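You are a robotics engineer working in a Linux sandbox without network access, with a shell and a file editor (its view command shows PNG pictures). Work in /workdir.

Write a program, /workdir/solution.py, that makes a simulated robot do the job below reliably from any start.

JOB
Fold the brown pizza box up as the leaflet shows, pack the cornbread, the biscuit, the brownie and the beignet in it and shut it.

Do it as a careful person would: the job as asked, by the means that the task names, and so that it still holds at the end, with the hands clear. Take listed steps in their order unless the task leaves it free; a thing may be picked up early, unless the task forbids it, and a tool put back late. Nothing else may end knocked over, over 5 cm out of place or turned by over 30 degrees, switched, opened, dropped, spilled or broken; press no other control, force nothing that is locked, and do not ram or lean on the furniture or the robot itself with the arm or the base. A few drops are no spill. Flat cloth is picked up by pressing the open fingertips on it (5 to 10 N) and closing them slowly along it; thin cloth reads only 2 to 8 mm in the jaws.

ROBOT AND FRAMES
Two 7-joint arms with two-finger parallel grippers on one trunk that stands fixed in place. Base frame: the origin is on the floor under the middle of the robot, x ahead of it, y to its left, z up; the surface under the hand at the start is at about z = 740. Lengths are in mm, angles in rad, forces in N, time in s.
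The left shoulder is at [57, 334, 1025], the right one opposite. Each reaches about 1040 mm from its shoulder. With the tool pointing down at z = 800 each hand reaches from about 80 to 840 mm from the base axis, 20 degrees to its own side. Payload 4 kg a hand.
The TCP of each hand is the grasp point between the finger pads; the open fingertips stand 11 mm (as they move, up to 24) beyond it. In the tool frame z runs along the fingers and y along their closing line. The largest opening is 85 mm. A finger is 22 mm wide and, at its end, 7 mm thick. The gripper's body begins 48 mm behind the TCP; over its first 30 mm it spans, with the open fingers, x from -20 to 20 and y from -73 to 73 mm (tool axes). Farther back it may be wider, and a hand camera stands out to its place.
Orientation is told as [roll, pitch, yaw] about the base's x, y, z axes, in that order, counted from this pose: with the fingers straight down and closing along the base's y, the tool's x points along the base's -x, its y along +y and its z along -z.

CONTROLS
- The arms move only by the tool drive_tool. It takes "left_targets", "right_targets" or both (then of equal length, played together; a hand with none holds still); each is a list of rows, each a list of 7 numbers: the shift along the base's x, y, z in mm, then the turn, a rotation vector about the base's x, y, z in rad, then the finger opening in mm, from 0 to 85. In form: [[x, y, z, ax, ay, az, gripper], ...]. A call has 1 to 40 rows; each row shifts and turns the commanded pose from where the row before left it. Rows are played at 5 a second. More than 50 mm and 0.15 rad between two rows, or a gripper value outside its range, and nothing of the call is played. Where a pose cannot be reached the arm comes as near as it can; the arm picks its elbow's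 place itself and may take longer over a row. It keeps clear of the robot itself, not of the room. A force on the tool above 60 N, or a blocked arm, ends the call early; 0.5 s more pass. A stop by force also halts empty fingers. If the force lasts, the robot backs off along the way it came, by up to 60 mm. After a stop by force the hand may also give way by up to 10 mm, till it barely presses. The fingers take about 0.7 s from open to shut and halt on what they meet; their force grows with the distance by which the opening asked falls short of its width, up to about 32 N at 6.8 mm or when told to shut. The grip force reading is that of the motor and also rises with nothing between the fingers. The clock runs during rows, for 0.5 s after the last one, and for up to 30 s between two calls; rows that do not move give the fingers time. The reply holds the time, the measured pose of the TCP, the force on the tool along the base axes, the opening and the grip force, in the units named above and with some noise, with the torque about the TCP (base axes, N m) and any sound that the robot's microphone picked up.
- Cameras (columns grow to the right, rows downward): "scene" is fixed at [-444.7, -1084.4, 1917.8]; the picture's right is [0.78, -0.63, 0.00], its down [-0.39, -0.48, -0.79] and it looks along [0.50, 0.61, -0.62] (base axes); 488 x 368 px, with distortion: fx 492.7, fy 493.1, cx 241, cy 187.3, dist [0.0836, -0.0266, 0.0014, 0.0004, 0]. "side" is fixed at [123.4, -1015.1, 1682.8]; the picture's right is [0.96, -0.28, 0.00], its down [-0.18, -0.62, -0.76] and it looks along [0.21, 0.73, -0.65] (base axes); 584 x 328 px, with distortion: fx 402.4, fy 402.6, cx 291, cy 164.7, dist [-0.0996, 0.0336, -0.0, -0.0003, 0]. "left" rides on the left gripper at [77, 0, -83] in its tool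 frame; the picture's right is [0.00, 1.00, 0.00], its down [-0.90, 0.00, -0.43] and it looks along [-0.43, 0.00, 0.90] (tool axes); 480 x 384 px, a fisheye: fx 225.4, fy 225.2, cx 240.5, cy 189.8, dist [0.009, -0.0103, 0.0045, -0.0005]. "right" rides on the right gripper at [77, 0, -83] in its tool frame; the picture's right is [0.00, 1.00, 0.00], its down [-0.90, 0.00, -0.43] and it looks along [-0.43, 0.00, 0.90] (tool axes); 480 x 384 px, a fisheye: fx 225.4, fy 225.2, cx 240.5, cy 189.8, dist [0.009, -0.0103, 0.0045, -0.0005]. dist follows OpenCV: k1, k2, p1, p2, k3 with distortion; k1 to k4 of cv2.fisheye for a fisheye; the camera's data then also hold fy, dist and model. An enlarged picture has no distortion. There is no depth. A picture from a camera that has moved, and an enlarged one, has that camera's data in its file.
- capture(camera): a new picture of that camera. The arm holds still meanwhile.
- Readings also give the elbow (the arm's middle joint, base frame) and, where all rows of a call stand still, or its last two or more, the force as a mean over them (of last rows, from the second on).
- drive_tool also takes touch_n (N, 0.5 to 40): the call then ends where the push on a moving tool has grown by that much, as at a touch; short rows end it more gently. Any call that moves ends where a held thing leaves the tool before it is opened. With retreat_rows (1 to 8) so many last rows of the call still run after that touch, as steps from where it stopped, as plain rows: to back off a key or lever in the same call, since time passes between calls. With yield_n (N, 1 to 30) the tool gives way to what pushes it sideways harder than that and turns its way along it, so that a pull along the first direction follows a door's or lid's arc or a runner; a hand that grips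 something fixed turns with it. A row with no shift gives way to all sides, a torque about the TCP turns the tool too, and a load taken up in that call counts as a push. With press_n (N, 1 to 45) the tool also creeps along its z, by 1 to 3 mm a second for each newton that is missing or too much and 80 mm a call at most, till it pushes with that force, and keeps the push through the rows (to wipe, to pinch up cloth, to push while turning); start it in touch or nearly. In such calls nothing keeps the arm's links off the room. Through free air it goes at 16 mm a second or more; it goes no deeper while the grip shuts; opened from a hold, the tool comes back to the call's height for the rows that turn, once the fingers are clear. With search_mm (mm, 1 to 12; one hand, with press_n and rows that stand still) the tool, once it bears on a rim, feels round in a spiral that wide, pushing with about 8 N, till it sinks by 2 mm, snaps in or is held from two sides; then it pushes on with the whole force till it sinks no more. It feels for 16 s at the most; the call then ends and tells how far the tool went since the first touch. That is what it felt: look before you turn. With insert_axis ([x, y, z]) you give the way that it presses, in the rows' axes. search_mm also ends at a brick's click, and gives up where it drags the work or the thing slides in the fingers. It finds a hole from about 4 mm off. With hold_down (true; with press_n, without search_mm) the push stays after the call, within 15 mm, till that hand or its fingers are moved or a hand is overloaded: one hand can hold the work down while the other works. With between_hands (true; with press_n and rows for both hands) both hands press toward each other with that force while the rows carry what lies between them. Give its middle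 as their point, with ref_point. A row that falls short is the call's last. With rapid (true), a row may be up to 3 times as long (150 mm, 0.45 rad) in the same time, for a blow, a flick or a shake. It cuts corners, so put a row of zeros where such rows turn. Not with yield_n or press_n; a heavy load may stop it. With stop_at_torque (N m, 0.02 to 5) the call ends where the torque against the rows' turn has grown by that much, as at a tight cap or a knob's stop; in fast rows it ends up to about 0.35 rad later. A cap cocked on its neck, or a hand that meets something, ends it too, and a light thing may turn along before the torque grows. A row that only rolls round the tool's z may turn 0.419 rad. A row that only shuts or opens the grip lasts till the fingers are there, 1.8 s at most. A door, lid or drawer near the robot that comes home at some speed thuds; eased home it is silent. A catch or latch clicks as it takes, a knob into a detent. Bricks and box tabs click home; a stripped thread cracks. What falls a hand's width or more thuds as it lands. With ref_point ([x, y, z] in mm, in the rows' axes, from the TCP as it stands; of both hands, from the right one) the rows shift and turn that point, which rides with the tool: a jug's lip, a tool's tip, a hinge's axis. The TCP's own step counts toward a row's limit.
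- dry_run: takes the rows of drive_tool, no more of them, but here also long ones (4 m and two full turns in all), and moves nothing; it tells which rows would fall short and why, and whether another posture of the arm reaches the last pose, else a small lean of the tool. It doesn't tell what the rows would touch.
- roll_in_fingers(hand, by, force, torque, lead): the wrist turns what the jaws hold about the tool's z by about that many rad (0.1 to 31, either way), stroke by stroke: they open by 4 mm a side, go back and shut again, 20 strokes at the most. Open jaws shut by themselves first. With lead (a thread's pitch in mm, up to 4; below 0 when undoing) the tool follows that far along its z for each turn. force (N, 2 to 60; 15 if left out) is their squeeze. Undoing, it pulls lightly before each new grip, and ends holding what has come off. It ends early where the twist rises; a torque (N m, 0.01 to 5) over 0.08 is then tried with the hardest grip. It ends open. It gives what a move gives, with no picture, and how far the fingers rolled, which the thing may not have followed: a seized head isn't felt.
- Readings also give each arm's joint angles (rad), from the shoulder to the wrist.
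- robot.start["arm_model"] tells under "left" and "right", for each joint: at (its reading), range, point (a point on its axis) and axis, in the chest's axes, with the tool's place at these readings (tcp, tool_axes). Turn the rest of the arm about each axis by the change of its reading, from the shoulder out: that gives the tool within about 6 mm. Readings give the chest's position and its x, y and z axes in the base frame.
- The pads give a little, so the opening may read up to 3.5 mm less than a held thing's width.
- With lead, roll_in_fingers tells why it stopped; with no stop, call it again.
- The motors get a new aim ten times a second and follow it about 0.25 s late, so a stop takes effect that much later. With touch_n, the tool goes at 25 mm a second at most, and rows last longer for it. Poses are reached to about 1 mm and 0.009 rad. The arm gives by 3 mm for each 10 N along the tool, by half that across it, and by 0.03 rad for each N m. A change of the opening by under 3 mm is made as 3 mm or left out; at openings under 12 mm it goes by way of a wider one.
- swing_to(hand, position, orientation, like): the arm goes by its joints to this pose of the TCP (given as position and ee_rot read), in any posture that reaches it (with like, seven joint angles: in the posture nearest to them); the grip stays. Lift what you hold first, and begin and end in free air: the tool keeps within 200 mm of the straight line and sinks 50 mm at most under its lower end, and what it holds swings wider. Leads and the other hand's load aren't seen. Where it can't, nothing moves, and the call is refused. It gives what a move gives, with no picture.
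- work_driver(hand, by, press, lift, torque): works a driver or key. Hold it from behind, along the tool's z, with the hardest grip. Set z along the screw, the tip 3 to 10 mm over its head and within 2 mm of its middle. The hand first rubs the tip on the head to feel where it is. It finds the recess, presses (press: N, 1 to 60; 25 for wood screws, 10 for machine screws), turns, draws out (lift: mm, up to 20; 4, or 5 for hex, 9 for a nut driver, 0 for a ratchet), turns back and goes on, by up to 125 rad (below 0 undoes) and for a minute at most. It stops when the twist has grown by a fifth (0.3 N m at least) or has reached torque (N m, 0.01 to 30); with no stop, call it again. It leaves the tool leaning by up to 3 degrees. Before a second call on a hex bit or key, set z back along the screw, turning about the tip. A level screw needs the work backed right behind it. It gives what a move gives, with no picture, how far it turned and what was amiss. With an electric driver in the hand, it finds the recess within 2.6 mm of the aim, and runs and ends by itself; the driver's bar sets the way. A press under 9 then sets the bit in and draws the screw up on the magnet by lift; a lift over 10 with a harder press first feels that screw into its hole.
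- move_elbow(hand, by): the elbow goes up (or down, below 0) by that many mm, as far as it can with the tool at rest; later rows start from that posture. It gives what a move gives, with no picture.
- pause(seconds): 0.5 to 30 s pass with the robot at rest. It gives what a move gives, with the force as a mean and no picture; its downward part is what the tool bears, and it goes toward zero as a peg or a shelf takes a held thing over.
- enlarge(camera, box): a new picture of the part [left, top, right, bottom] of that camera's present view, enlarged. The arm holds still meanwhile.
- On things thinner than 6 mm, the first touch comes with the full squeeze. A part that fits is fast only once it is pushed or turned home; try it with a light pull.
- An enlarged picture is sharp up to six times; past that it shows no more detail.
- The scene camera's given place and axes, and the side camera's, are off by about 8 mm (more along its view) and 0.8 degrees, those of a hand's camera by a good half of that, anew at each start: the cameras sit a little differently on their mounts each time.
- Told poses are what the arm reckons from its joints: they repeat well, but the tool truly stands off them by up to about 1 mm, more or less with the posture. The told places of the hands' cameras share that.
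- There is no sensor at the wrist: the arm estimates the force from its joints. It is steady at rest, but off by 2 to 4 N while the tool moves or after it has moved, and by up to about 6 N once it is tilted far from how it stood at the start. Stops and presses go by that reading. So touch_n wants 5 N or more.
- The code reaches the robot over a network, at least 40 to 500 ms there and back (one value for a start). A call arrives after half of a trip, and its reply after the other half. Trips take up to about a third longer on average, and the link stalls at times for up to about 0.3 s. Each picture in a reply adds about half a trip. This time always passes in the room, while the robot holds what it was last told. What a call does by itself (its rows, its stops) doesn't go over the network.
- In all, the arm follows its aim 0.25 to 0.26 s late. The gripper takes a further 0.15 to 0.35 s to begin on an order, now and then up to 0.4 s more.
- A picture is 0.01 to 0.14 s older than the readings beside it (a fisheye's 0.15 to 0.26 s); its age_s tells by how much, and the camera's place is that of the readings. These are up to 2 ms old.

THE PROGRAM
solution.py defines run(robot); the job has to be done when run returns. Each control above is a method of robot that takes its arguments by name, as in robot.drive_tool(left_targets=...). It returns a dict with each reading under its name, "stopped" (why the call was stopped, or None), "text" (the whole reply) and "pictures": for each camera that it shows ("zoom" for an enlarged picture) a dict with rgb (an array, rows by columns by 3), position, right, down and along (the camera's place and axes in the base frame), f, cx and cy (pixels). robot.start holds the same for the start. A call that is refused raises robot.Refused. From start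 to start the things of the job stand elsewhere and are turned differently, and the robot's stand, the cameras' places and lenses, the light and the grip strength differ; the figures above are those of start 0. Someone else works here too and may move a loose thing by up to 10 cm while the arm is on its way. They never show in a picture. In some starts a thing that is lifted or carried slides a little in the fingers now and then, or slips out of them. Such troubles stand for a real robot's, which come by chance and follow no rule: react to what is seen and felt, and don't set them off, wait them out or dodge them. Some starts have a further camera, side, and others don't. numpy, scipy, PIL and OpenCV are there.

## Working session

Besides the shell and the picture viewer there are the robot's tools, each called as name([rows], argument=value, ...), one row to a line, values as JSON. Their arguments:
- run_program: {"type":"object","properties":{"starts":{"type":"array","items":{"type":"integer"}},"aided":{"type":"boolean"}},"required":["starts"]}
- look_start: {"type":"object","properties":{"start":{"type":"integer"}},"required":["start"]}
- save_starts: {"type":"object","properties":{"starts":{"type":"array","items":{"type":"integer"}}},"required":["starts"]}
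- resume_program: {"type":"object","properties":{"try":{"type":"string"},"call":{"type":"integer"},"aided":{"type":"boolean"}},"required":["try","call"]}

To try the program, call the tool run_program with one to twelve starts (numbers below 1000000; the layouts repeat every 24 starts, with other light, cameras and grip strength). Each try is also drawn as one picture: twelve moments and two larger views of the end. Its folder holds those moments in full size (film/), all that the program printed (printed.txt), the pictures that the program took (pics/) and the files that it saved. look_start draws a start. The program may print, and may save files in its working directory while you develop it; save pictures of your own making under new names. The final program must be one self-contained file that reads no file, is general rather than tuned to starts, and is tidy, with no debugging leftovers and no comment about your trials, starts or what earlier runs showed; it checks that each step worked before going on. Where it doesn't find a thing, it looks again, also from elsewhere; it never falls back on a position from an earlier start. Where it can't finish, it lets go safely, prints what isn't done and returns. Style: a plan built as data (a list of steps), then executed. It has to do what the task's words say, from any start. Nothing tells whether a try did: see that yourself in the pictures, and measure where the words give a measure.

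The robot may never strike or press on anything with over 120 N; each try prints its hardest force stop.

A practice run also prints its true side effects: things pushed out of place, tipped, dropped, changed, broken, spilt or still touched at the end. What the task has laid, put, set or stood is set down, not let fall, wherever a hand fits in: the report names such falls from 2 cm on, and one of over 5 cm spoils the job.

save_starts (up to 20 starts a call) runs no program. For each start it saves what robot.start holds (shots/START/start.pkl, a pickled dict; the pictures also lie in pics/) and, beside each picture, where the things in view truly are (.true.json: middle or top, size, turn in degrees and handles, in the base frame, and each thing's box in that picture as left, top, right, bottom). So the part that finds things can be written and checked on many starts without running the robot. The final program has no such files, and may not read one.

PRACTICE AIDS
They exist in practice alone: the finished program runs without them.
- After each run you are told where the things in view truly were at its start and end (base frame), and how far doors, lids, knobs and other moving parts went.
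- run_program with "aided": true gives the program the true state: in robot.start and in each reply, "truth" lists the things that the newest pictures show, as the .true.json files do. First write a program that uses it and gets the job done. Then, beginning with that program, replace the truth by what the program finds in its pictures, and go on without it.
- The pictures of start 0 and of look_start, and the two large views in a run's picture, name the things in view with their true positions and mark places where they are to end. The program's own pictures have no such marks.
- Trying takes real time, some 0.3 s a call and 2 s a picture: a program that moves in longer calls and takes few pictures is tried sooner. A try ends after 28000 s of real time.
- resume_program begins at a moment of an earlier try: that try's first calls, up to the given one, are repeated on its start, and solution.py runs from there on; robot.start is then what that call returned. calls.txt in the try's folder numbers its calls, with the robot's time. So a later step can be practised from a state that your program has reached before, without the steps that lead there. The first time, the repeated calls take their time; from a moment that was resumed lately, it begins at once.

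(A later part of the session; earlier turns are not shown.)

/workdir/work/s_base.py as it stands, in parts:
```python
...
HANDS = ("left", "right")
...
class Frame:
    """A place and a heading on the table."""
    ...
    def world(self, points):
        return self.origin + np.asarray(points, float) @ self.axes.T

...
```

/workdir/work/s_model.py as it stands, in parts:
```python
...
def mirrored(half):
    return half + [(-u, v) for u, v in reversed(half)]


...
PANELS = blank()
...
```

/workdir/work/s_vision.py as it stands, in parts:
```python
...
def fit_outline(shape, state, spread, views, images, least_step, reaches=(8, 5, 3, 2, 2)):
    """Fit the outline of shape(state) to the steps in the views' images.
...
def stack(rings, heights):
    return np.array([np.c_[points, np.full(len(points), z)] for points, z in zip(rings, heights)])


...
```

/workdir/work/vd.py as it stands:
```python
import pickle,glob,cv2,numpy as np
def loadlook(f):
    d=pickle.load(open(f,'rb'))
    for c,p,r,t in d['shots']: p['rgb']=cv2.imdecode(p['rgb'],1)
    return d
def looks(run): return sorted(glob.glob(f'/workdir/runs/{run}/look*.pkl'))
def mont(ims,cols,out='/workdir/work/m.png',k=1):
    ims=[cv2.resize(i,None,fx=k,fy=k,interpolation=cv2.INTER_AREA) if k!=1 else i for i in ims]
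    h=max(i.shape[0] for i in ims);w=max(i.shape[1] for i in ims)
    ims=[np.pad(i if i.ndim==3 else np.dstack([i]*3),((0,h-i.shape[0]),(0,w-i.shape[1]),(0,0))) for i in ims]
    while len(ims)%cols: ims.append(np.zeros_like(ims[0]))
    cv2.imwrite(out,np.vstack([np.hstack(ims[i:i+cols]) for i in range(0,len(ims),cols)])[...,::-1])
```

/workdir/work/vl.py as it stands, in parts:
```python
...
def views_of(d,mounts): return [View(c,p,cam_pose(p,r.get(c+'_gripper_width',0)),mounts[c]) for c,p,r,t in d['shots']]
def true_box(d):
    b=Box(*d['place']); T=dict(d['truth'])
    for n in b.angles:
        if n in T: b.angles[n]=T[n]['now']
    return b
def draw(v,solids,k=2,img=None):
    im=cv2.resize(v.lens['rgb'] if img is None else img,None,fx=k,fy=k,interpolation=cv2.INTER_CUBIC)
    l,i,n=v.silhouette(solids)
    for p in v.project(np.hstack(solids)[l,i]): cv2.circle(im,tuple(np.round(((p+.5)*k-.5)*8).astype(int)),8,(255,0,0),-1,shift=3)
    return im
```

View /workdir/work/m.png

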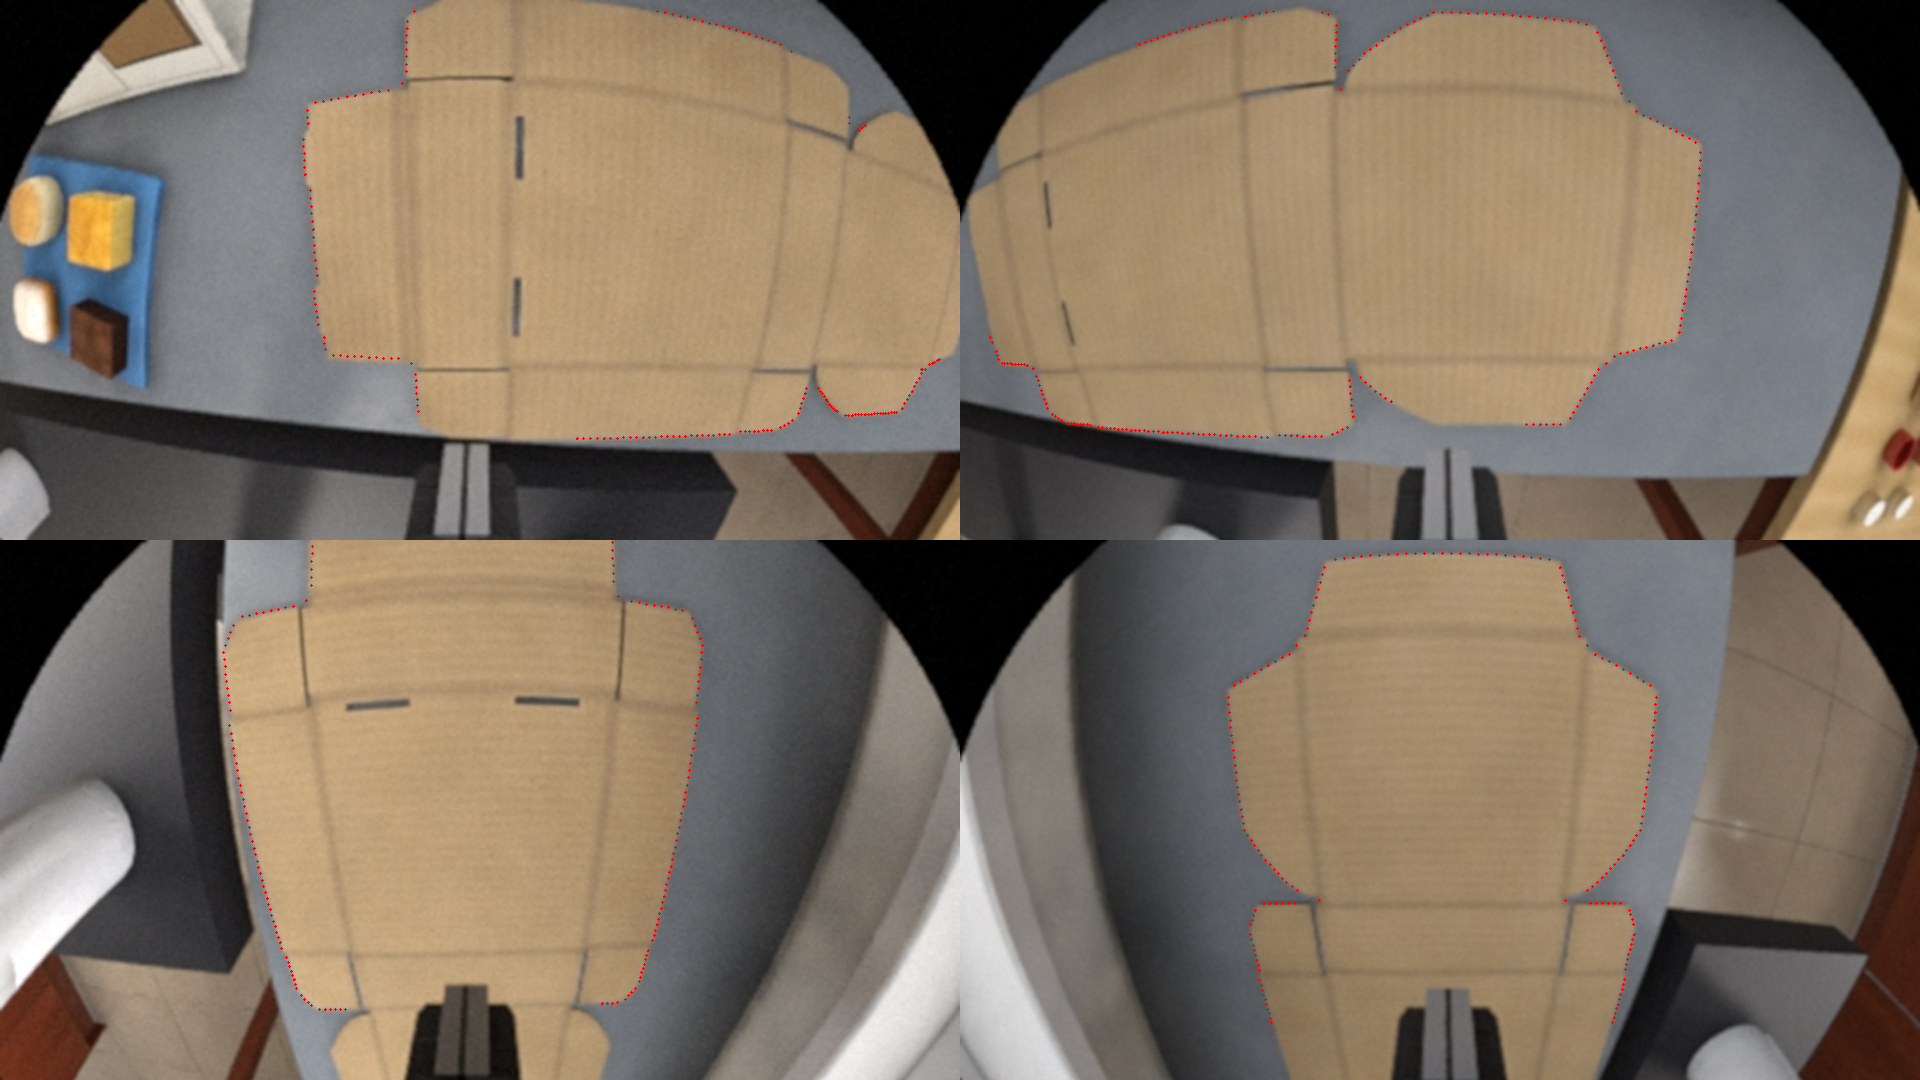

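```bash
cd /workdir/work; cat > v2.py <<'E'
from vl import *
import vl
names='side earu earv chu chv iw0 iw1 iwend wingu w1 w2 w3 wm flapv f0 f1'.split()
P0=np.array([141,139,148,129,129,82,79,206.5,128,-203,-294,-312,0,-365.5,77,64.])
def outl(p):
    side,earu,earv,chu,chv,iw0,iw1,iwend,wingu,w1,w2,w3,wm,flapv,f0,f1=p
    O={n:P.outline for n,P in PANELS.items()}
    O['inner wall']=mirrored([(iw0,153.5),(iw1,iwend),(63,iwend),(62,iwend+3),(32,iwend+3),(31,iwend)])
    O['flap']=mirrored([(f1,flapv),(f0,-320)])
    wing=[(82.4,-151),(90.4+wm*.3,-153+wm),(103.4+wm*.7,-165+wm*.7),(118.4+wm*.8,-185+wm*.6),(wingu,w1),(wingu,w2),(82.4,w3)]
    ear=[(88,88.3),(earu,88.3),(earu,chv),(chu,earv),(88,earv)]
    for sd,s in(('near',-1),('far',1)):
        O[sd+' wall']=[(86.5*s,-88.3),(side*s,-88.3),(side*s,88.3),(86.5*s,88.3)]; O[sd+' wing']=[(u*s,v) for u,v in wing]
        for e,k in(('back',-1),('front',1)): O[f'{sd} {e} ear']=[(u*s,v*k) for u,v in ear]
    return O
O0=outl(P0)
def rg(o,o0):
    c=np.array(o,float);c0=np.array(o0,float)
    return np.vstack([np.linspace(a,b,int(np.linalg.norm(b0-a0)/5)+1,endpoint=False) for a,b,a0,b0 in zip(c,np.roll(c,-1,0),c0,np.roll(c0,-1,0))])
def shape(s):
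    f=Frame(*s[:3]); O=outl(s[3:]); return [f.world(stack([rg(O[n],O0[n])]*3,(0,1.5,3))) for n in O]
print(names)
for run in ('024_start15','024_start11','024_start8','024_start9'):
    mounts={h:np.zeros(6) for h in HANDS}; L=[loadlook(f) for f in looks(run)[:4]]
    V=[v for d in L for v in views_of(d,mounts)]; b=true_box(L[0])
    st,sh=fit_outline(box_shape,b.state,np.r_[20,20,5,np.zeros(14),[5,5,5,.5,.5,.5]*2],V,{v:v.warmth for v in V},.04,(12,8,5,3,2,2))
    s=np.r_[b.place,P0]
    for _ in range(2):
        s[:3]=b.place
        s,sh=fit_outline(shape,s,np.r_[.1,.1,1,np.ones(16)*4,[5,5,5,.5,.5,.5]*2],V,{v:v.warmth for v in V},.04,(5,3,3,2,2))
    print(run,s[:3]-b.place,s[3:]-P0,round(sh,2),*mounts.values())
    if run.endswith('9'):
        v=V[6]; mont([draw(v,shape(s),3)[:600,350:1100],draw(v,shape(s),3,np.dstack([np.clip(v.warmth*900+100,0,255).astype(np.uint8)]*3))[:600,350:1100]],2)
E
python3 v2.py
```

```text
['side', 'earu', 'earv', 'chu', 'chv', 'iw0', 'iw1', 'iwend', 'wingu', 'w1', 'w2', 'w3', 'wm', 'flapv', 'f0', 'f1']
024_start15 [ 0.02 -0.03 -0.04] [ 0.84  1.1   0.69  0.52 -0.64  1.93  2.21  0.57  1.43 -2.   -1.62 -2.47  0.84 -2.11  1.04  1.78] 0.99 [ 4.22 -2.16  3.19  0.13 -0.16  0.13] [-0.78 -2.54  2.88  0.03 -0.18 -0.02]
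024_start11 [-0.01 -0.02 -0.2 ] [ 0.87  0.96  0.18  0.74 -0.94  2.    2.26 -0.03  1.34 -1.78 -0.99 -1.73  1.01 -1.29  0.76  1.85] 1.0 [-1.38  1.01  6.72  0.13 -0.39  0.42] [ 3.65 -2.91 10.03 -0.08 -0.   -0.19]
024_start8 [-0.  -0.   0.1] [ 0.75  0.87  0.66  0.7  -1.13  1.99  1.97  0.33  1.33 -2.35 -1.34 -2.08  0.88 -1.85  0.88  1.8 ] 1.0 [ 6.62  1.67  1.82  0.04 -0.08  0.3 ] [-2.77  1.38  4.75 -0.12 -0.01  0.6 ]
024_start9 [ 0.01  0.01 -0.07] [ 1.25  1.37  0.89  1.21 -0.72  2.48  2.53  1.2   1.85 -1.89 -1.81 -2.56  1.22 -2.    1.25  2.09] 0.75 [-2.59  2.69 -3.23 -0.15  0.06 -0.22] [-2.26  1.84  7.88  0.27 -0.21 -0.32]
```

```bash
cd /workdir/work; ls -la; wc -l s_*.py dev.py; cat mk.sh
```

```text
total 24712
drwxr-xr-x 2 agent agent    4096 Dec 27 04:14 .
drwxr-xr-x 7 agent agent    4096 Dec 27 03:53 ..
-rwxr-xr-x 1 agent agent     126 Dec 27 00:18 b.sh
-rw-r--r-- 1 agent agent    2702 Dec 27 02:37 back.py
-rw-r--r-- 1 agent agent     899 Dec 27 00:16 cam.py
-rw-r--r-- 1 agent agent    2011 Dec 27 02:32 cr.py
-rw-r--r-- 1 agent agent    6716 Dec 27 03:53 dev.py
-rw-r--r-- 1 agent agent     976 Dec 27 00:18 e1.py
-rw-r--r-- 1 agent agent    1268 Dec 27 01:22 e10.py
-rw-r--r-- 1 agent agent    1142 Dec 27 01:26 e11.py
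-rw-r--r-- 1 agent agent     795 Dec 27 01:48 e12.py
-rw-r--r-- 1 agent agent      71 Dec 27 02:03 e13.py
-rw-r--r-- 1 agent agent     554 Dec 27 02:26 e14.py
-rw-r--r-- 1 agent agent     859 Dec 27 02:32 e15.py
-rw-r--r-- 1 agent agent      96 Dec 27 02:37 e16.py
-rw-r--r-- 1 agent agent    1556 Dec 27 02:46 e17.py
-rw-r--r-- 1 agent agent    1580 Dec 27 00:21 e2.py
-rw-r--r-- 1 agent agent    1288 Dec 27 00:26 e3.py
-rw-r--r-- 1 agent agent    1480 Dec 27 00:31 e4.py
-rw-r--r-- 1 agent agent     670 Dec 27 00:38 e5.py
-rw-r--r-- 1 agent agent    1500 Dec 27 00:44 e6.py
-rw-r--r-- 1 agent agent     748 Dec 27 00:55 e7.py
-rw-r--r-- 1 agent agent    1116 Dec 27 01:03 e8.py
-rw-r--r-- 1 agent agent    1371 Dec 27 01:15 e9.py
-rw-r--r-- 1 agent agent    1705 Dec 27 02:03 front.py
-rw-r--r-- 1 agent agent    1569 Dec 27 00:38 gm.py
-rw-r--r-- 1 agent agent 1887262 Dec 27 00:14 leaf1.png
-rw-r--r-- 1 agent agent 1265610 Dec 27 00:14 leaf2.png
-rw-r--r-- 1 agent agent  967316 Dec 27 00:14 leaf3.png
-rw-r--r-- 1 agent agent    7112 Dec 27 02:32 lib.py
-rw-r--r-- 1 agent agent  613478 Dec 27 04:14 m.png
-rw-r--r-- 1 agent agent 3018712 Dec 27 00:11 m_left0.png
-rw-r--r-- 1 agent agent 3068250 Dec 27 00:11 m_left1.png
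-rw-r--r-- 1 agent agent 3108604 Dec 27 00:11 m_right0.png
-rw-r--r-- 1 agent agent 3014442 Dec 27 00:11 m_right1.png
-rw-r--r-- 1 agent agent 3147212 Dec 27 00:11 m_scene0.png
-rw-r--r-- 1 agent agent 3142898 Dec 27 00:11 m_scene1.png
-rwxr-xr-x 1 agent agent     340 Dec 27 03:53 mk.sh
-rw-r--r-- 1 agent agent     987 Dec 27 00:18 mont.py
-rw-r--r-- 1 agent agent 1839547 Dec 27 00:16 ortho.png
-rwxr-xr-x 1 agent agent     137 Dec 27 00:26 p.sh
-rw-r--r-- 1 agent agent    8226 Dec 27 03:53 s_base.py
-rw-r--r-- 1 agent agent    2877 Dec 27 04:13 s_model.py
-rw-r--r-- 1 agent agent    2770 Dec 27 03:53 s_plan.py
-rw-r--r-- 1 agent agent   15316 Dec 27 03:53 s_skills.py
-rw-r--r-- 1 agent agent    8450 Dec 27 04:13 s_vision.py
-rw-r--r-- 1 agent agent    3478 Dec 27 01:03 st.py
-rw-r--r-- 1 agent agent    3829 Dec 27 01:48 st2.py
-rw-r--r-- 1 agent agent     467 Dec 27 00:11 summ.py
-rw-r--r-- 1 agent agent     751 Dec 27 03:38 tab.py
-rw-r--r-- 1 agent agent     736 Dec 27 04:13 v1.py
-rw-r--r-- 1 agent agent    2074 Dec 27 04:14 v2.py
-rw-r--r-- 1 agent agent     719 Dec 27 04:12 vd.py
-rw-r--r-- 1 agent agent    1374 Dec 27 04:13 vl.py
  206 s_base.py
   66 s_model.py
   63 s_plan.py
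  327 s_skills.py
  156 s_vision.py
  112 dev.py
  930 total
#!/bin/bash
# usage: mk.sh final | mk.sh "dict(truth=1)" [extra.py]
cd /workdir/work
P="s_base.py s_model.py $(ls s_vision.py 2>/dev/null) s_skills.py s_plan.py"
if [ "$1" = final ]; then cat $P > ../solution.py; else (cat $P; echo "CFG=$1"; cat dev.py $2) > ../solution.py; fi
python3 -m py_compile ../solution.py && rm -rf ../__pycache__
```

```bash
cd /workdir/work; cat s_base.py s_model.py
```

```text
"""Fold a pizza box from its flat blank, pack four pastries in it and shut the lid.

Lengths are in mm and angles in degrees. The box frame has its origin on the table under
the middle of the box's floor: u runs across the box, away from the robot, v runs along it
toward the front wall, and z is up.
"""
from collections import namedtuple

import cv2
import numpy as np
from scipy.spatial.transform import Rotation

TABLE = 740.0
X, Y, Z = np.eye(3)
HANDS = ("left", "right")
OTHER = {"left": "right", "right": "left"}
SIDE = {"left": 1, "right": -1}
WORK_YAW = {"left": 270, "right": 90}  # closing along u, cameras facing away from each other
SHOULDER = {"left": np.array([60, 330, 1025.0]), "right": np.array([60, -330, 1025.0])}
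WRIST_TO_TIP = 334
REACH = (290, 695)  # of the wrist from the shoulder
FINGERS_DOWN = np.diag([-1.0, 1.0, -1.0])

Pose = namedtuple("Pose", "position axes opening")


class Trouble(Exception):
    """A step cannot go on as planned."""


# ---------------------------------------------------------------- geometry

def sin(angle):
    return np.sin(np.radians(angle))


def cos(angle):
    return np.cos(np.radians(angle))


def wrap(angle, period=360):
    return (angle + period / 2) % period - period / 2


def turn(axis, angle):
    return Rotation.from_rotvec(np.radians(angle) * np.asarray(axis, float)).as_matrix()


def tool(yaw, lean_u=0, lean_v=0):
    """Tool axes: fingers down, turned by yaw, the wrist leaning toward +u and +v."""
    return turn(Y, lean_u) @ turn(X, -lean_v) @ turn(Z, yaw) @ FINGERS_DOWN


def tip_length(opening):
    """How far the fingertips stand beyond the TCP."""
    return np.sqrt(57.1 ** 2 - (opening / 2 - 4.9) ** 2) - 32.5


class Frame:
    """A place and a heading on the table."""

    def __init__(self, x=0.0, y=0.0, yaw=0.0):
        self.place = np.array([x, y, yaw], float)

    @property
    def axes(self):
        return turn(Z, self.place[2])

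    @property
    def origin(self):
        return np.array([self.place[0], self.place[1], TABLE])

    def world(self, points):
        return self.origin + np.asarray(points, float) @ self.axes.T

    def local(self, points):
        return (np.asarray(points, float) - self.origin) @ self.axes

    def tip(self, point, axes, opening=0, offset=(0, 0, 0)):
        """The pose that puts the middle of the fingertips, plus a tool offset, at a point."""
        axes = self.axes @ axes
        lever = np.array([0, 0, tip_length(opening)]) + offset
        return Pose(self.world(point) - axes @ lever, axes, opening)

    def to_wrist(self, hand, point, axes):
        return self.world(np.asarray(point, float) - axes[:, 2] * WRIST_TO_TIP) - SHOULDER[hand]

    def reachable(self, hand, points, axes):
        """These tool axes, leaned no more than the arm needs to reach all the points."""
        for _ in range(40):
            spans = sorted((self.to_wrist(hand, p, axes) for p in points), key=np.linalg.norm)
            if np.linalg.norm(spans[-1]) > REACH[1]:
                toward = -spans[-1]
            elif np.linalg.norm(spans[0]) < REACH[0]:
                toward = spans[0]
            else:
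                break
            axis = np.cross(Z, toward @ self.axes)
            axes = turn(axis / np.linalg.norm(axis), 1) @ axes
        return axes


# ---------------------------------------------------------------- arms

class Arms:
    """Drives both hands through absolute poses and keeps the commanded ones."""

    def __init__(self, robot):
        self.robot = robot
        self.reply = robot.start
        self.clicks = 0
        self.aim = {hand: self.measured(hand) for hand in HANDS}

    def measured(self, hand):
        axes = Rotation.from_euler("xyz", self.reply[hand + "_ee_rot"]).as_matrix() @ FINGERS_DOWN
        opening = float(np.clip(self.reply[hand + "_gripper_width"], 0, 85))
        return Pose(np.array(self.reply[hand + "_position"], float), axes, opening)

    def force(self, hand):
        return np.array(self.reply[hand + "_ft_force"], float)

    def adopt(self, hand):
        """Count further moves from where the hand really is."""
        self.aim[hand] = self.measured(hand)._replace(opening=self.aim[hand].opening)

    def shifted(self, hand, shift):
        return self.aim[hand]._replace(position=self.aim[hand].position + shift)

    def raised(self, hand, height):
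        """The hand's pose moved straight up until its fingertips are this high."""
        aim = self.aim[hand]
        tip = aim.position + aim.axes[:, 2] * tip_length(aim.opening)
        return self.shifted(hand, Z * max(TABLE + height - tip[2], 0))

    def follow(self, step=40, still=0, **paths):
        """Play a pose or a list of poses for each hand, at most `step` mm in a row."""
        paths = {hand: [path] if isinstance(path, Pose) else path for hand, path in paths.items()}
        rows = {hand: [] for hand in paths}
        for poses in zip(*paths.values()):
            moves = [(pose.position - self.aim[hand].position,
                      Rotation.from_matrix(pose.axes @ self.aim[hand].axes.T).as_rotvec())
                     for hand, pose in zip(paths, poses)]
            count = max(int(max(np.linalg.norm(shift) / step, np.linalg.norm(spin) / 0.14)) + 1
                        for shift, spin in moves)
            for hand, pose, move in zip(paths, poses, moves):
                rows[hand] += [[*(np.concatenate(move) / count).tolist(), float(pose.opening)]] * count
                self.aim[hand] = pose
        for hand in paths:
            rows[hand] += [[0, 0, 0, 0, 0, 0, float(self.aim[hand].opening)]] * still
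        for first in range(0, len(rows[hand]), 40):
            self.note(self.robot.drive_tool(
                **{hand + "_targets": rows[hand][first:first + 40] for hand in paths}))
            if self.reply["stopped"]:
                for hand in HANDS:
                    self.adopt(hand)
                raise Trouble(self.reply["stopped"])
        for hand in paths:
            if hand + " hand out of reach" in self.reply["text"]:
                self.adopt(hand)

    def travel(self, step=40, **paths):
        """Move through free air and make sure of arriving."""
        goals = {hand: path if isinstance(path, Pose) else path[-1] for hand, path in paths.items()}
        for way in (paths, goals, goals):
            self.follow(step, 1, **way)
            for hand in goals:
                self.adopt(hand)
            if all(np.linalg.norm(self.aim[hand].position - goal.position) < 5 for hand, goal in goals.items()):
                return
        raise Trouble("a hand cannot reach its place")

    def press(self, hand, force, **others):
        """From 15 mm above a surface, push down on it with this force."""
        idle = self.force(hand)[2]
        self.follow(4, **{hand: self.shifted(hand, -20 * Z)}, **others)
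        for _ in range(3):
            push = self.force(hand)[2] - idle
            if abs(push - force) < 4:
                break
            give = self.measured(hand).position[2] - self.aim[hand].position[2]
            stiffness = np.clip(push / max(give, 2), 1.2, 3)
            self.follow(4, **{hand: self.shifted(hand, -Z * np.clip((force - push) / stiffness, -10, 12))})

    def set_opening(self, hand, opening):
        self.follow(still=3, **{hand: self.aim[hand]._replace(opening=opening)})

    def let_go(self, hand, opening):
        self.set_opening(hand, opening)
        self.adopt(hand)

    def unwind(self, hand, yaw):
        """Turn a hand that points down to this yaw, the way round that frees its last joint."""
        aim = self.aim[hand]
        now = np.degrees(np.arctan2(-aim.axes[0, 1], aim.axes[1, 1]))
        joint = np.degrees(self.reply[hand + "_joint angles"][6])
        by = min(wrap(yaw - now) + np.array([-360, 0, 360]), key=lambda d: abs(joint - SIDE[hand] * d))
        self.travel(**{hand: [Pose(aim.position, tool(now + by * k / 3), 0) for k in (1, 2, 3)]})

    def wait(self, seconds):
        self.note(self.robot.pause(seconds=seconds))

    def note(self, reply):
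        self.reply = reply
        self.clicks += sum(line.count("click") for line in reply["text"].splitlines() if line.startswith("heard"))


# ---------------------------------------------------------------- the box

CARD = 3.0
# A panel hinges on its parent along a line through `hinge`, square to `outward`.
# All are given as they lie in the flat blank.
Panel = namedtuple("Panel", "parent hinge outward outline")


def mirrored(half):
    return half + [(-u, v) for u, v in reversed(half)]


def blank():
    panels = {
        "floor": Panel(None, None, None, mirrored([(86.5, -91.5), (86.5, 91.5)])),
        "front wall": Panel("floor", (0, 91.5), (0, 1), mirrored([(85, 91.5), (85, 146.7)])),
        "wall top": Panel("front wall", (0, 146.7), (0, 1), mirrored([(85, 146.7), (85, 153.5)])),
        "inner wall": Panel("wall top", (0, 153.5), (0, 1), mirrored(
            [(82, 153.5), (79, 206.5), (63, 206.5), (62, 209.5), (32, 209.5), (31, 206.5)])),
        "back wall": Panel("floor", (0, -91.5), (0, -1), mirrored([(85, -146.5), (85, -91.5)])),
        "lid": Panel("back wall", (0, -146.5), (0, -1), mirrored([(82.4, -320), (82.4, -146.5)])),
        "flap": Panel("lid", (0, -320), (0, -1), mirrored([(64, -365.5), (77, -320)])),
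    }
    wing = [(82.4, -151), (90.4, -153), (103.4, -165), (118.4, -185), (128, -203), (128, -294), (82.4, -312)]
    ear = [(88, 88.3), (139, 88.3), (139, 129), (129, 148), (88, 148)]
    for side, s in (("near", -1), ("far", 1)):
        panels[side + " wall"] = Panel("floor", (86.5 * s, 0), (s, 0), [
            (86.5 * s, -88.3), (141 * s, -88.3), (141 * s, 88.3), (86.5 * s, 88.3)])
        panels[side + " wing"] = Panel("lid", (82.4 * s, 0), (s, 0), [(u * s, v) for u, v in wing])
        for end, e in (("back", -1), ("front", 1)):
            panels[f"{side} {end} ear"] = Panel(side + " wall", (0, 88.3 * e), (0, e),
                                                [(u * s, v * e) for u, v in ear])
    return panels


PANELS = blank()


class Box(Frame):
    """Where the box lies and how far each of its panels is folded."""

    def __init__(self, x=0.0, y=0.0, yaw=0.0):
        super().__init__(x, y, yaw)
        self.angles = {name: 0.0 for name, panel in PANELS.items() if panel.parent}

    @property
    def state(self):
        return np.array([*self.place, *self.angles.values()])

    @state.setter
    def state(self, state):
        self.place = np.array(state[:3])
        self.angles = dict(zip(self.angles, state[3:]))

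    def bends(self):
        """For each panel, the turn and shift from the flat blank to the base frame."""
        bends = {"floor": (self.axes, self.origin)}
        for name, angle in self.angles.items():
            panel = PANELS[name]
            axes, shift = bends[panel.parent]
            bend = turn((panel.outward[1], -panel.outward[0], 0), angle)
            hinge = np.array([*panel.hinge, CARD / 2])
            bends[name] = (axes @ bend, shift + axes @ (hinge - bend @ hinge))
        return bends
```

```bash
cd /workdir/work; cat s_vision.py s_plan.py dev.py
```

```text
# ---------------------------------------------------------------- seeing

def sample(image, pixels):
    pixels = np.asarray(pixels, np.float32)
    flat = pixels.reshape(-1, pixels.shape[-2], 2)
    return cv2.remap(image, flat, None, cv2.INTER_LINEAR).reshape(pixels.shape[:-1] + image.shape[2:])


class View:
    """One picture of a hand's fisheye camera. `mount` is how far that sits off its told pose."""

    def __init__(self, hand, picture, pose, mount):
        self.hand, self.lens, self.mount = hand, picture, mount
        self.told_axes = np.array([picture["right"], picture["down"], picture["along"]]).T
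        self.rgb = cv2.GaussianBlur(picture["rgb"].astype(np.float32), (0, 0), 0.8)
        self.warmth = (self.rgb[..., 0] - self.rgb[..., 2]) / (self.rgb.sum(2) + 30)
        rows, columns = np.indices(self.warmth.shape)
        self.offsets = np.dstack([(columns - picture["cx"]) / picture["f"], (rows - picture["cy"]) / picture["fy"]])
        clear = np.linalg.norm(self.offsets, axis=2) < 1.03
        for column, row in self.project([pose.position + pose.axes @ (11, y, tip_length(pose.opening))
                                         for y in (-pose.opening / 2, pose.opening / 2)]):
            clear &= rows < row + np.clip(np.abs(columns - column) - 36, -8, 30)
        self.clear = clear.astype(np.float32)

    def distort(self, angle):
        return angle * np.polyval([*self.lens["dist"][::-1], 1], np.minimum(angle, 1.5) ** 2)

    def project(self, points, mount=None):
        lens, mount = self.lens, self.mount if mount is None else mount
        local = ((np.asarray(points) - lens["position"]) @ self.told_axes - mount[:3]) @ turn(mount[3:], 1)
        off_axis = np.hypot(local[..., 0], local[..., 1]) + 1e-9
        scale = self.distort(np.arctan2(off_axis, local[..., 2])) / off_axis
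        return local[..., :2] * scale[..., None] * (lens["f"], lens["fy"]) + (lens["cx"], lens["cy"])

    def ground(self, height=0):
        """Where the ray of each pixel meets the level this high above the table."""
        radius = np.linalg.norm(self.offsets, axis=2) + 1e-9
        angles = np.linspace(0, 1.5, 60)
        angle = np.interp(radius, self.distort(angles), angles)
        rays = np.dstack([self.offsets * (np.sin(angle) / radius)[..., None], np.cos(angle)])
        rays = rays @ (self.told_axes @ turn(self.mount[3:], 1)).T
        eye = self.lens["position"] + self.told_axes @ self.mount[:3]
        return eye[:2] + rays[..., :2] * ((eye[2] - TABLE - height) / np.maximum(-rays[..., 2:], 0.05))

    def cover(self, solids):
        """The pixels that solids hide. Each is a stack of rings: (layers, points, 3)."""
        mask = np.zeros(self.warmth.shape, np.uint8)
        ends = np.cumsum([solid.shape[1] for solid in solids])[:-1]
        pixels = (np.clip(self.project(np.hstack(solids)), -2000, 2000) * 8).astype(np.int32)
        for rings in np.split(pixels, ends, axis=1):
            for ring in rings:
                cv2.fillPoly(mask, [np.ascontiguousarray(ring)], 1, shift=3)
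        return mask

    def silhouette(self, solids):
        """Ring points on the visible outline of solids: their indices and outward normals."""
        covered = self.cover(solids).astype(np.float32)
        rings = [self.project(solid) for solid in solids]
        ahead, behind = (np.hstack([np.roll(ring, k, 1) - ring for ring in rings]).mean(0) * -k for k in (-1, 1))
        lengths = np.linalg.norm(ahead, axis=1) * np.linalg.norm(behind, axis=1)
        straight = np.flatnonzero((lengths > 0.5) & ((ahead * behind).sum(1) > 0.9 * lengths))
        normals = (ahead + behind)[straight] @ [[0, 1], [-1, 0]]
        normals /= np.linalg.norm(normals, axis=1, keepdims=True)
        points, normals = np.r_[straight, straight], np.r_[normals, -normals]
        pixels = np.hstack(rings)
        layers = (pixels[:, points] * normals).sum(2).argmax(0)
        probes = pixels[layers, points][:, None] + normals[:, None] * np.array([-3, 2.5, 5])[:, None]
        inside = sample(covered, probes) > 0.5
        keep = inside[:, 0] & ~inside[:, 1:].any(1) & (sample(self.clear, probes) > 0.99).all(1)
        return layers[keep], points[keep], normals[keep]

    def edges(self, image, pixels, normals, reach):
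        """How far along each normal the image steps down most, and by how much."""
        steps = np.arange(-reach - 2.5, reach + 2.6, 0.5)
        line = pixels[:, None] + normals[:, None] * steps[:, None]
        profile = np.mean([sample(image, line + normals[:, None, ::-1] * (k, -k)) for k in (-1.5, 0, 1.5)], 0)
        drop = cv2.filter2D(profile, -1, np.array([[1, 2, 2, 1, 0, -1, -2, -2, -1]]) / 6)
        best = drop[:, 5:-5].argmax(1) + 5
        before, top, after = (drop[np.arange(len(drop)), best + k] for k in (-1, 0, 1))
        return steps[best] + np.clip(0.25 * (after - before) / np.maximum(2 * top - before - after, 1e-6), -0.5, 0.5), top


def climb(score, state, steps, rounds):
    """Pattern search: move along one axis at a time while the score grows, then halve the steps."""
    best, steps = score(state), np.array(steps, float)
    for _ in range(rounds):
        moves = [np.eye(len(state))[i] * steps[i] * sign for i in np.flatnonzero(steps) for sign in (1, -1)]
        for _ in range(12):
            scores = [score(state + move) for move in moves]
            if max(scores) <= best:
                break
            best, state = max(scores), state + moves[int(np.argmax(scores))]
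        steps /= 2
    return state


def fit_outline(shape, state, spread, views, images, least_step, reaches=(8, 5, 3, 2, 2)):
    """Fit the outline of shape(state) to the steps in the views' images.

    `spread` tells how far each number of the state may be off. With twelve more numbers in
    it, the mounts of both cameras are fitted too. Returns the state and the share of the
    outline that lies on an edge."""
    size, spread = len(state), np.asarray(spread, float)
    mounts = {view.hand: view.mount for view in views}
    values = np.concatenate([state, *[mounts.get(hand, np.zeros(6)) for hand in HANDS]])
    prior, free, share = values.copy(), np.flatnonzero(spread), 0.0

    def pixels(values, picks):
        points = np.hstack(shape(values[:size]))
        return [view.project(points[layer, index], values[size + 6 * HANDS.index(view.hand):][:6])
                for view, (layer, index, _) in picks]

    for reach in reaches:
        solids = shape(values[:size])
        picks = [(view, view.silhouette(solids)) for view in views]
        picks = [(view, pick) for view, pick in picks if len(pick[0])]
        if sum(len(pick[0]) for _, pick in picks) < 15:
            return state, 0.0
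        now = pixels(values, picks)
        misses, drops = np.hstack([view.edges(images[view], at, pick[2], reach) for at, (view, pick) in zip(now, picks)])
        now, normals = np.vstack(now), np.vstack([pick[2] for _, pick in picks])
        slopes = np.array([((np.vstack(pixels(values + np.eye(len(values))[i] * 0.05, picks)) - now) * normals).sum(1)
                           for i in free]).T / 0.05
        change, stiffness = np.zeros(len(free)), 4 / spread[free] ** 2
        for _ in range(6):
            left_over = misses - slopes @ change
            weights = (drops > least_step) / (1 + (left_over / (0.3 * reach)) ** 2) ** 2
            weighted = slopes.T * weights
            change = np.linalg.solve(weighted @ slopes + np.diag(stiffness),
                                     weighted @ misses + stiffness * (prior - values)[free])
        values[free] += change
        share = np.mean((drops > least_step) & (np.abs(left_over) < 1.5))
        for hand, mount in mounts.items():
            mount[:] = values[size + 6 * HANDS.index(hand):][:6]
    return values[:size], share


def ring(outline, spacing=5):
    corners = np.array(outline, float)
    return np.vstack([np.linspace(a, b, int(np.linalg.norm(b - a) / spacing) + 1, endpoint=False)
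                      for a, b in zip(corners, np.roll(corners, -1, 0))])


def stack(rings, heights):
    return np.array([np.c_[points, np.full(len(points), z)] for points, z in zip(rings, heights)])


FLAT_SOLIDS = {name: stack([ring(panel.outline)] * 3, (0, CARD / 2, CARD)) for name, panel in PANELS.items()}


def box_shape(state):
    box = Box()
    box.state = state
    return [FLAT_SOLIDS[name] @ axes.T + shift for name, (axes, shift) in box.bends().items()]


# ---------------------------------------------------------------- the plan

def survey(job, attempt=0):
    arms, table = job.arms, Frame()
    for hand in HANDS:
        arms.unwind(hand, 180)
    arms.travel(left=table.tip((350, 60, 300), tool(180)), right=table.tip((350, -260, 300), tool(180)))
    job.look()
    arms.travel(left=table.tip((440, 0, 260), tool(180)), right=table.tip((440, -330, 260), tool(180)))
    job.look()
    box = job.box
    arms.travel(**{hand: box.tip((-50, v, 160), box.reachable(hand, [(-50, v, 160)], tool(180)))
                   for hand, v in (("left", 110), ("right", -210))})
    job.look()
    watch(job)


class Job:
    def __init__(self, robot):
        self.arms = Arms(robot)
        self.box = Box()
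        self.foods = {}
        self.packed = set()


def folded(job, names, least):
    return all(job.box.angles[name] > least for name in names)


Step = namedtuple("Step", "title station action arguments done")
FLAT, ROLLED = (237, -170), (122, -60)
PLAN = [
    Step("find the blank", None, survey, (), lambda job: True),
    Step("fold the far wall up", (150, FLAT), crease, ("far wall",), lambda job: folded(job, ["far wall"], 80)),
    Step("fold the near wall up", (178, FLAT), crease, ("near wall",), lambda job: folded(job, ["near wall"], 80)),
    Step("fold the back ears in", (175, FLAT), fold_ears, ("back",), lambda job: folded(job, ["near back ear", "far back ear"], 60)),
    Step("fold the front ears in", (175, FLAT), fold_ears, ("front",), lambda job: folded(job, ["near front ear", "far front ear"], 60)),
    Step("roll the front wall", (175, FLAT), roll_front, (), lambda job: folded(job, ["front wall", "wall top", "inner wall"], 72)),
    Step("fold the near wing", (163, ROLLED), crease, ("near wing",), lambda job: folded(job, ["near wing"], 82)),
    Step("fold the far wing", (163, ROLLED), crease, ("far wing",), lambda job: folded(job, ["far wing"], 82)),
    Step("fold the flap", (163, ROLLED), crease, ("flap",), lambda job: folded(job, ["flap"], 45)),
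    Step("raise the back wall", (163, ROLLED), raise_back, (), lambda job: folded(job, ["back wall"], 20)),
    *[Step("pack the " + name, None, pack, (name,), lambda job, name=name: name in job.packed) for name in FOODS],
    Step("shut the lid", None, shut_lid, (), lambda job: folded(job, ["back wall", "lid"], 80)),
]


def carry_out(job, step):
    for attempt in range(2):
        if step.station:
            square_up(job, *step.station)
        step.action(job, *step.arguments, attempt=attempt)
        if step.done(job):
            return True
    return False


def run(robot):
    job = Job(robot)
    for step in PLAN:
        if not carry_out(job, step):
            print("not done:", step.title)
            return


# ================= DEV ONLY =================
import sys, pickle, traceback, time as _time
np.set_printoptions(precision=1, suppress=True, linewidth=220)
LOG = open('log.txt', 'w')
def log(*a): print(*a, file=LOG, flush=True)
TN = {'right side':'near wall','left side':'far wall','right front ear':'near front ear','left front ear':'far front ear','right back ear':'near back ear','left back ear':'far back ear',
      'right lid wing':'near wing','left lid wing':'far wing','lid flap':'flap','brown pizza box':'box'}
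AB = {'near wall':'NW','far wall':'FW','near front ear':'nfe','far front ear':'ffe','near back ear':'nbe','far back ear':'fbe','near wing':'nwg','far wing':'fwg','flap':'flap','front wall':'FR','wall top':'WT','inner wall':'IW','back wall':'BW','lid':'lid'}
class D: truth={}; now={}; seen={}; job=None; n=0; shots=[]; step=''
class Spy:
    def __init__(s, r): s.r=r; s.start=r.start; s.Refused=r.Refused; s.take(r.start)
    def take(s, r):
        if 'truth' in r:
            D.now={}
            for t in r['truth']:
                n=t['name'].replace('brown pizza box ',''); D.now[TN.get(n,n)]=t
            D.truth.update(D.now)
        return r
    def __getattr__(s, k):
        f=getattr(s.r,k)
        def g(**kw):
            r=s.take(f(**kw))
            if k=='capture': D.shots.append((kw['camera'],r['pictures'][kw['camera']],{q:r[q] for q in r if q.startswith(('left_','right_','time'))},dict(D.now)))
            return r
        return g
def true_place():
    b=D.truth['box']; c=np.array(b['centre'][:2],float); yaw=b['yaw']%360-180
    A=[(0,0)];P=[c]
    for n in ('near wall','far wall','front wall','back wall'):
        if n in D.now: A.append(PANELS[n].hinge);P.append(D.now[n]['pivot'][:2])
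    A=np.array(A,float);P=np.array(P);a=A-A.mean(0);p=P-P.mean(0)
    if len(A)>3 and b['tilt']<2:
        y=np.degrees(np.arctan2((a[:,0]*p[:,1]-a[:,1]*p[:,0]).sum(),(a*p).sum()))
        yaw=float(np.clip(y,yaw-.5,yaw+.5)); c=P.mean(0)-turn(Z,yaw)[:2,:2]@A.mean(0)
    return np.array([*c,yaw])
def changes():
    A={AB[n]:round(t['now']) for n,t in D.now.items() if n in AB}
    if 'box' in D.now: b=D.now['box']; A['box']=(*[round(x) for x in b['centre']],round(b['yaw']%360-180),b['tilt'])
    for n in FOODS:
        if n in D.now: A[n[:4]]=(*[round(x) for x in D.now[n]['centre']],D.now[n]['tilt'])
    o=' '.join(f"{n}{a}".replace(' ','') for n,a in sorted(A.items()) if D.seen.get(n,0)!=a); D.seen.update(A); return o
def report(arms, hands, aims=None):
    r=arms.reply; box=D.job.box; v=lambda a,f='%.0f':','.join(f%x for x in a)
    fr=sys._getframe(1); names=[]
    while fr:
        if fr.f_code.co_name not in('follow','_follow_','_wait_','report','run','carry_out','<module>','<lambda>') and fr.f_code.co_filename==report.__code__.co_filename: names.append(f'{fr.f_code.co_name}:{fr.f_lineno}')
        fr=fr.f_back
    std=('time','position','ee_rot','ft_force','wrist_torque','gripper_width','grasp_force','joint angles','elbow','chest','joints allow','mean force','stops so far')
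    ex=[l for l in r['text'].split('\n') if l and not any(k in l.split(':')[0] for k in std)]
    o=[]
    for h in hands:
        m=arms.measured(h); tip=box.local(m.position+m.axes[:,2]*tip_length(m.opening))
        e=(m.position-aims[h].position)@box.axes if aims else None
        o.append(f"{h[0]}[{v(tip)}] F[{v(arms.force(h)@box.axes)}] w{m.opening:.0f}/{r[h+'_grasp_force']:.0f}"+(f" e[{v(e)}]" if aims and np.abs(e).max()>2.5 else ''))
    log(' t%.0f'%r['time'],names[0].split(':')[0][:3] if len(names)>1 else '',names[min(1,len(names)-1)] if names[0].split(':')[0] in('travel','press','set_opening') else names[0],*o,'|',changes(),*['!'+e[:200] for e in ex])
_follow=Arms.follow
def _follow_(s, step=40, still=0, **paths):
    aims={h:(p if isinstance(p,Pose) else p[-1]) for h,p in paths.items()}
    try: _follow(s,step,still,**paths)
    finally: report(s,list(paths),aims)
Arms.follow=_follow_
_wait=Arms.wait
def _wait_(s,seconds): _wait(s,seconds); report(s,HANDS)
Arms.wait=_wait_
def dump(job, kw):
    D.n+=1
    shots=[(c,{**p,'rgb':cv2.imencode('.png',p['rgb'])[1]},r,t) for c,p,r,t in D.shots]
    pickle.dump(dict(step=D.step,kw=kw,shots=shots,truth=dict(D.truth),place=true_place() if 'box' in D.truth else None),open('look%03d.pkl'%D.n,'wb')); D.shots=[]
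def elbows(job):
    r=job.arms.reply
    return ' '.join(f"{h[0]}E{np.round(r[h+'_elbow']).astype(int).tolist()} j7 {r[h+'_joint angles'][6]:.1f}".replace(', ',',') for h in HANDS)
if CFG.get('truth'):
    def look(job, **kw):
        old=job.box.place.copy(); seen={}
        for h in HANDS: job.arms.robot.capture(camera=h); seen.update(D.now)
        D.now=seen; job.box.place=true_place()
        for n in job.box.angles:
            if n in D.truth: job.box.angles[n]=D.truth[n]['now']
        dump(job,kw); log('LOOK',D.n,job.box.place,elbows(job),changes())
        if not hasattr(job,'table_edge') and 'box leaflet' in D.truth and 'cornbread' in D.truth:
            lf=D.truth['box leaflet']['centre']; job.table_edge=204+50*int(round((lf[0]-537)/50))
            job.free_until=min([lf[1]-213]+[D.truth[n]['centre'][1]-48 for n in FOODS if n in D.truth]); log('table',job.table_edge,job.free_until)
        return np.linalg.norm(job.box.place[:2]-old[:2])
    Job.look=look
    def find_food(job,name):
        c=np.mean([D.truth[n]['centre'][:2] for n in FOODS if n not in job.packed],0)
        job.arms.travel(left=Frame().tip((c[0],c[1]-70,170),tool(270)))
        job.arms.robot.capture(camera='left'); dump(job,dict(food=name))
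        t=D.truth[name]; f=Frame(*t['centre'][:2],t['yaw']); f.rest=t['foot_top_z'][0]-740; job.foods[name]=f
    Job.find_food=find_food
_carry=carry_out
def carry_out(job, step):
    D.step=step.title; log('=====',[s.title for s in PLAN].index(step.title),step.title,'t%.1f'%job.arms.reply['time'],'real %.0f'%(_time.time()-D.t0))
    ok=_carry(job,step); log('  ->',ok,{AB[n]:round(a) for n,a in job.box.angles.items() if abs(a)>2}); return ok
_init=Job.__init__
def init(job, robot):
    D.job=job; _init(job,robot)
    if CFG.get('first'):
        for h in HANDS: job.arms.aim[h]=job.arms.aim[h]._replace(opening=0 if job.arms.aim[h].opening<2 else job.arms.aim[h].opening)
        for k,v in CFG.get('state',{}).items(): setattr(job,k,v)
        if CFG.get('truth'): job.look()
Job.__init__=init
_run=run
def run(robot):
    D.t0=_time.time()
    global PLAN
    titles=[s.title for s in PLAN]; PLAN=PLAN[CFG.get('first',0):CFG.get('last',99)]
    try: _run(Spy(robot))
    except Exception: log(traceback.format_exc()); print(traceback.format_exc()[-300:])
    print('END',D.step,{AB[n]:round(t['now']) for n,t in D.truth.items() if n in AB})
```

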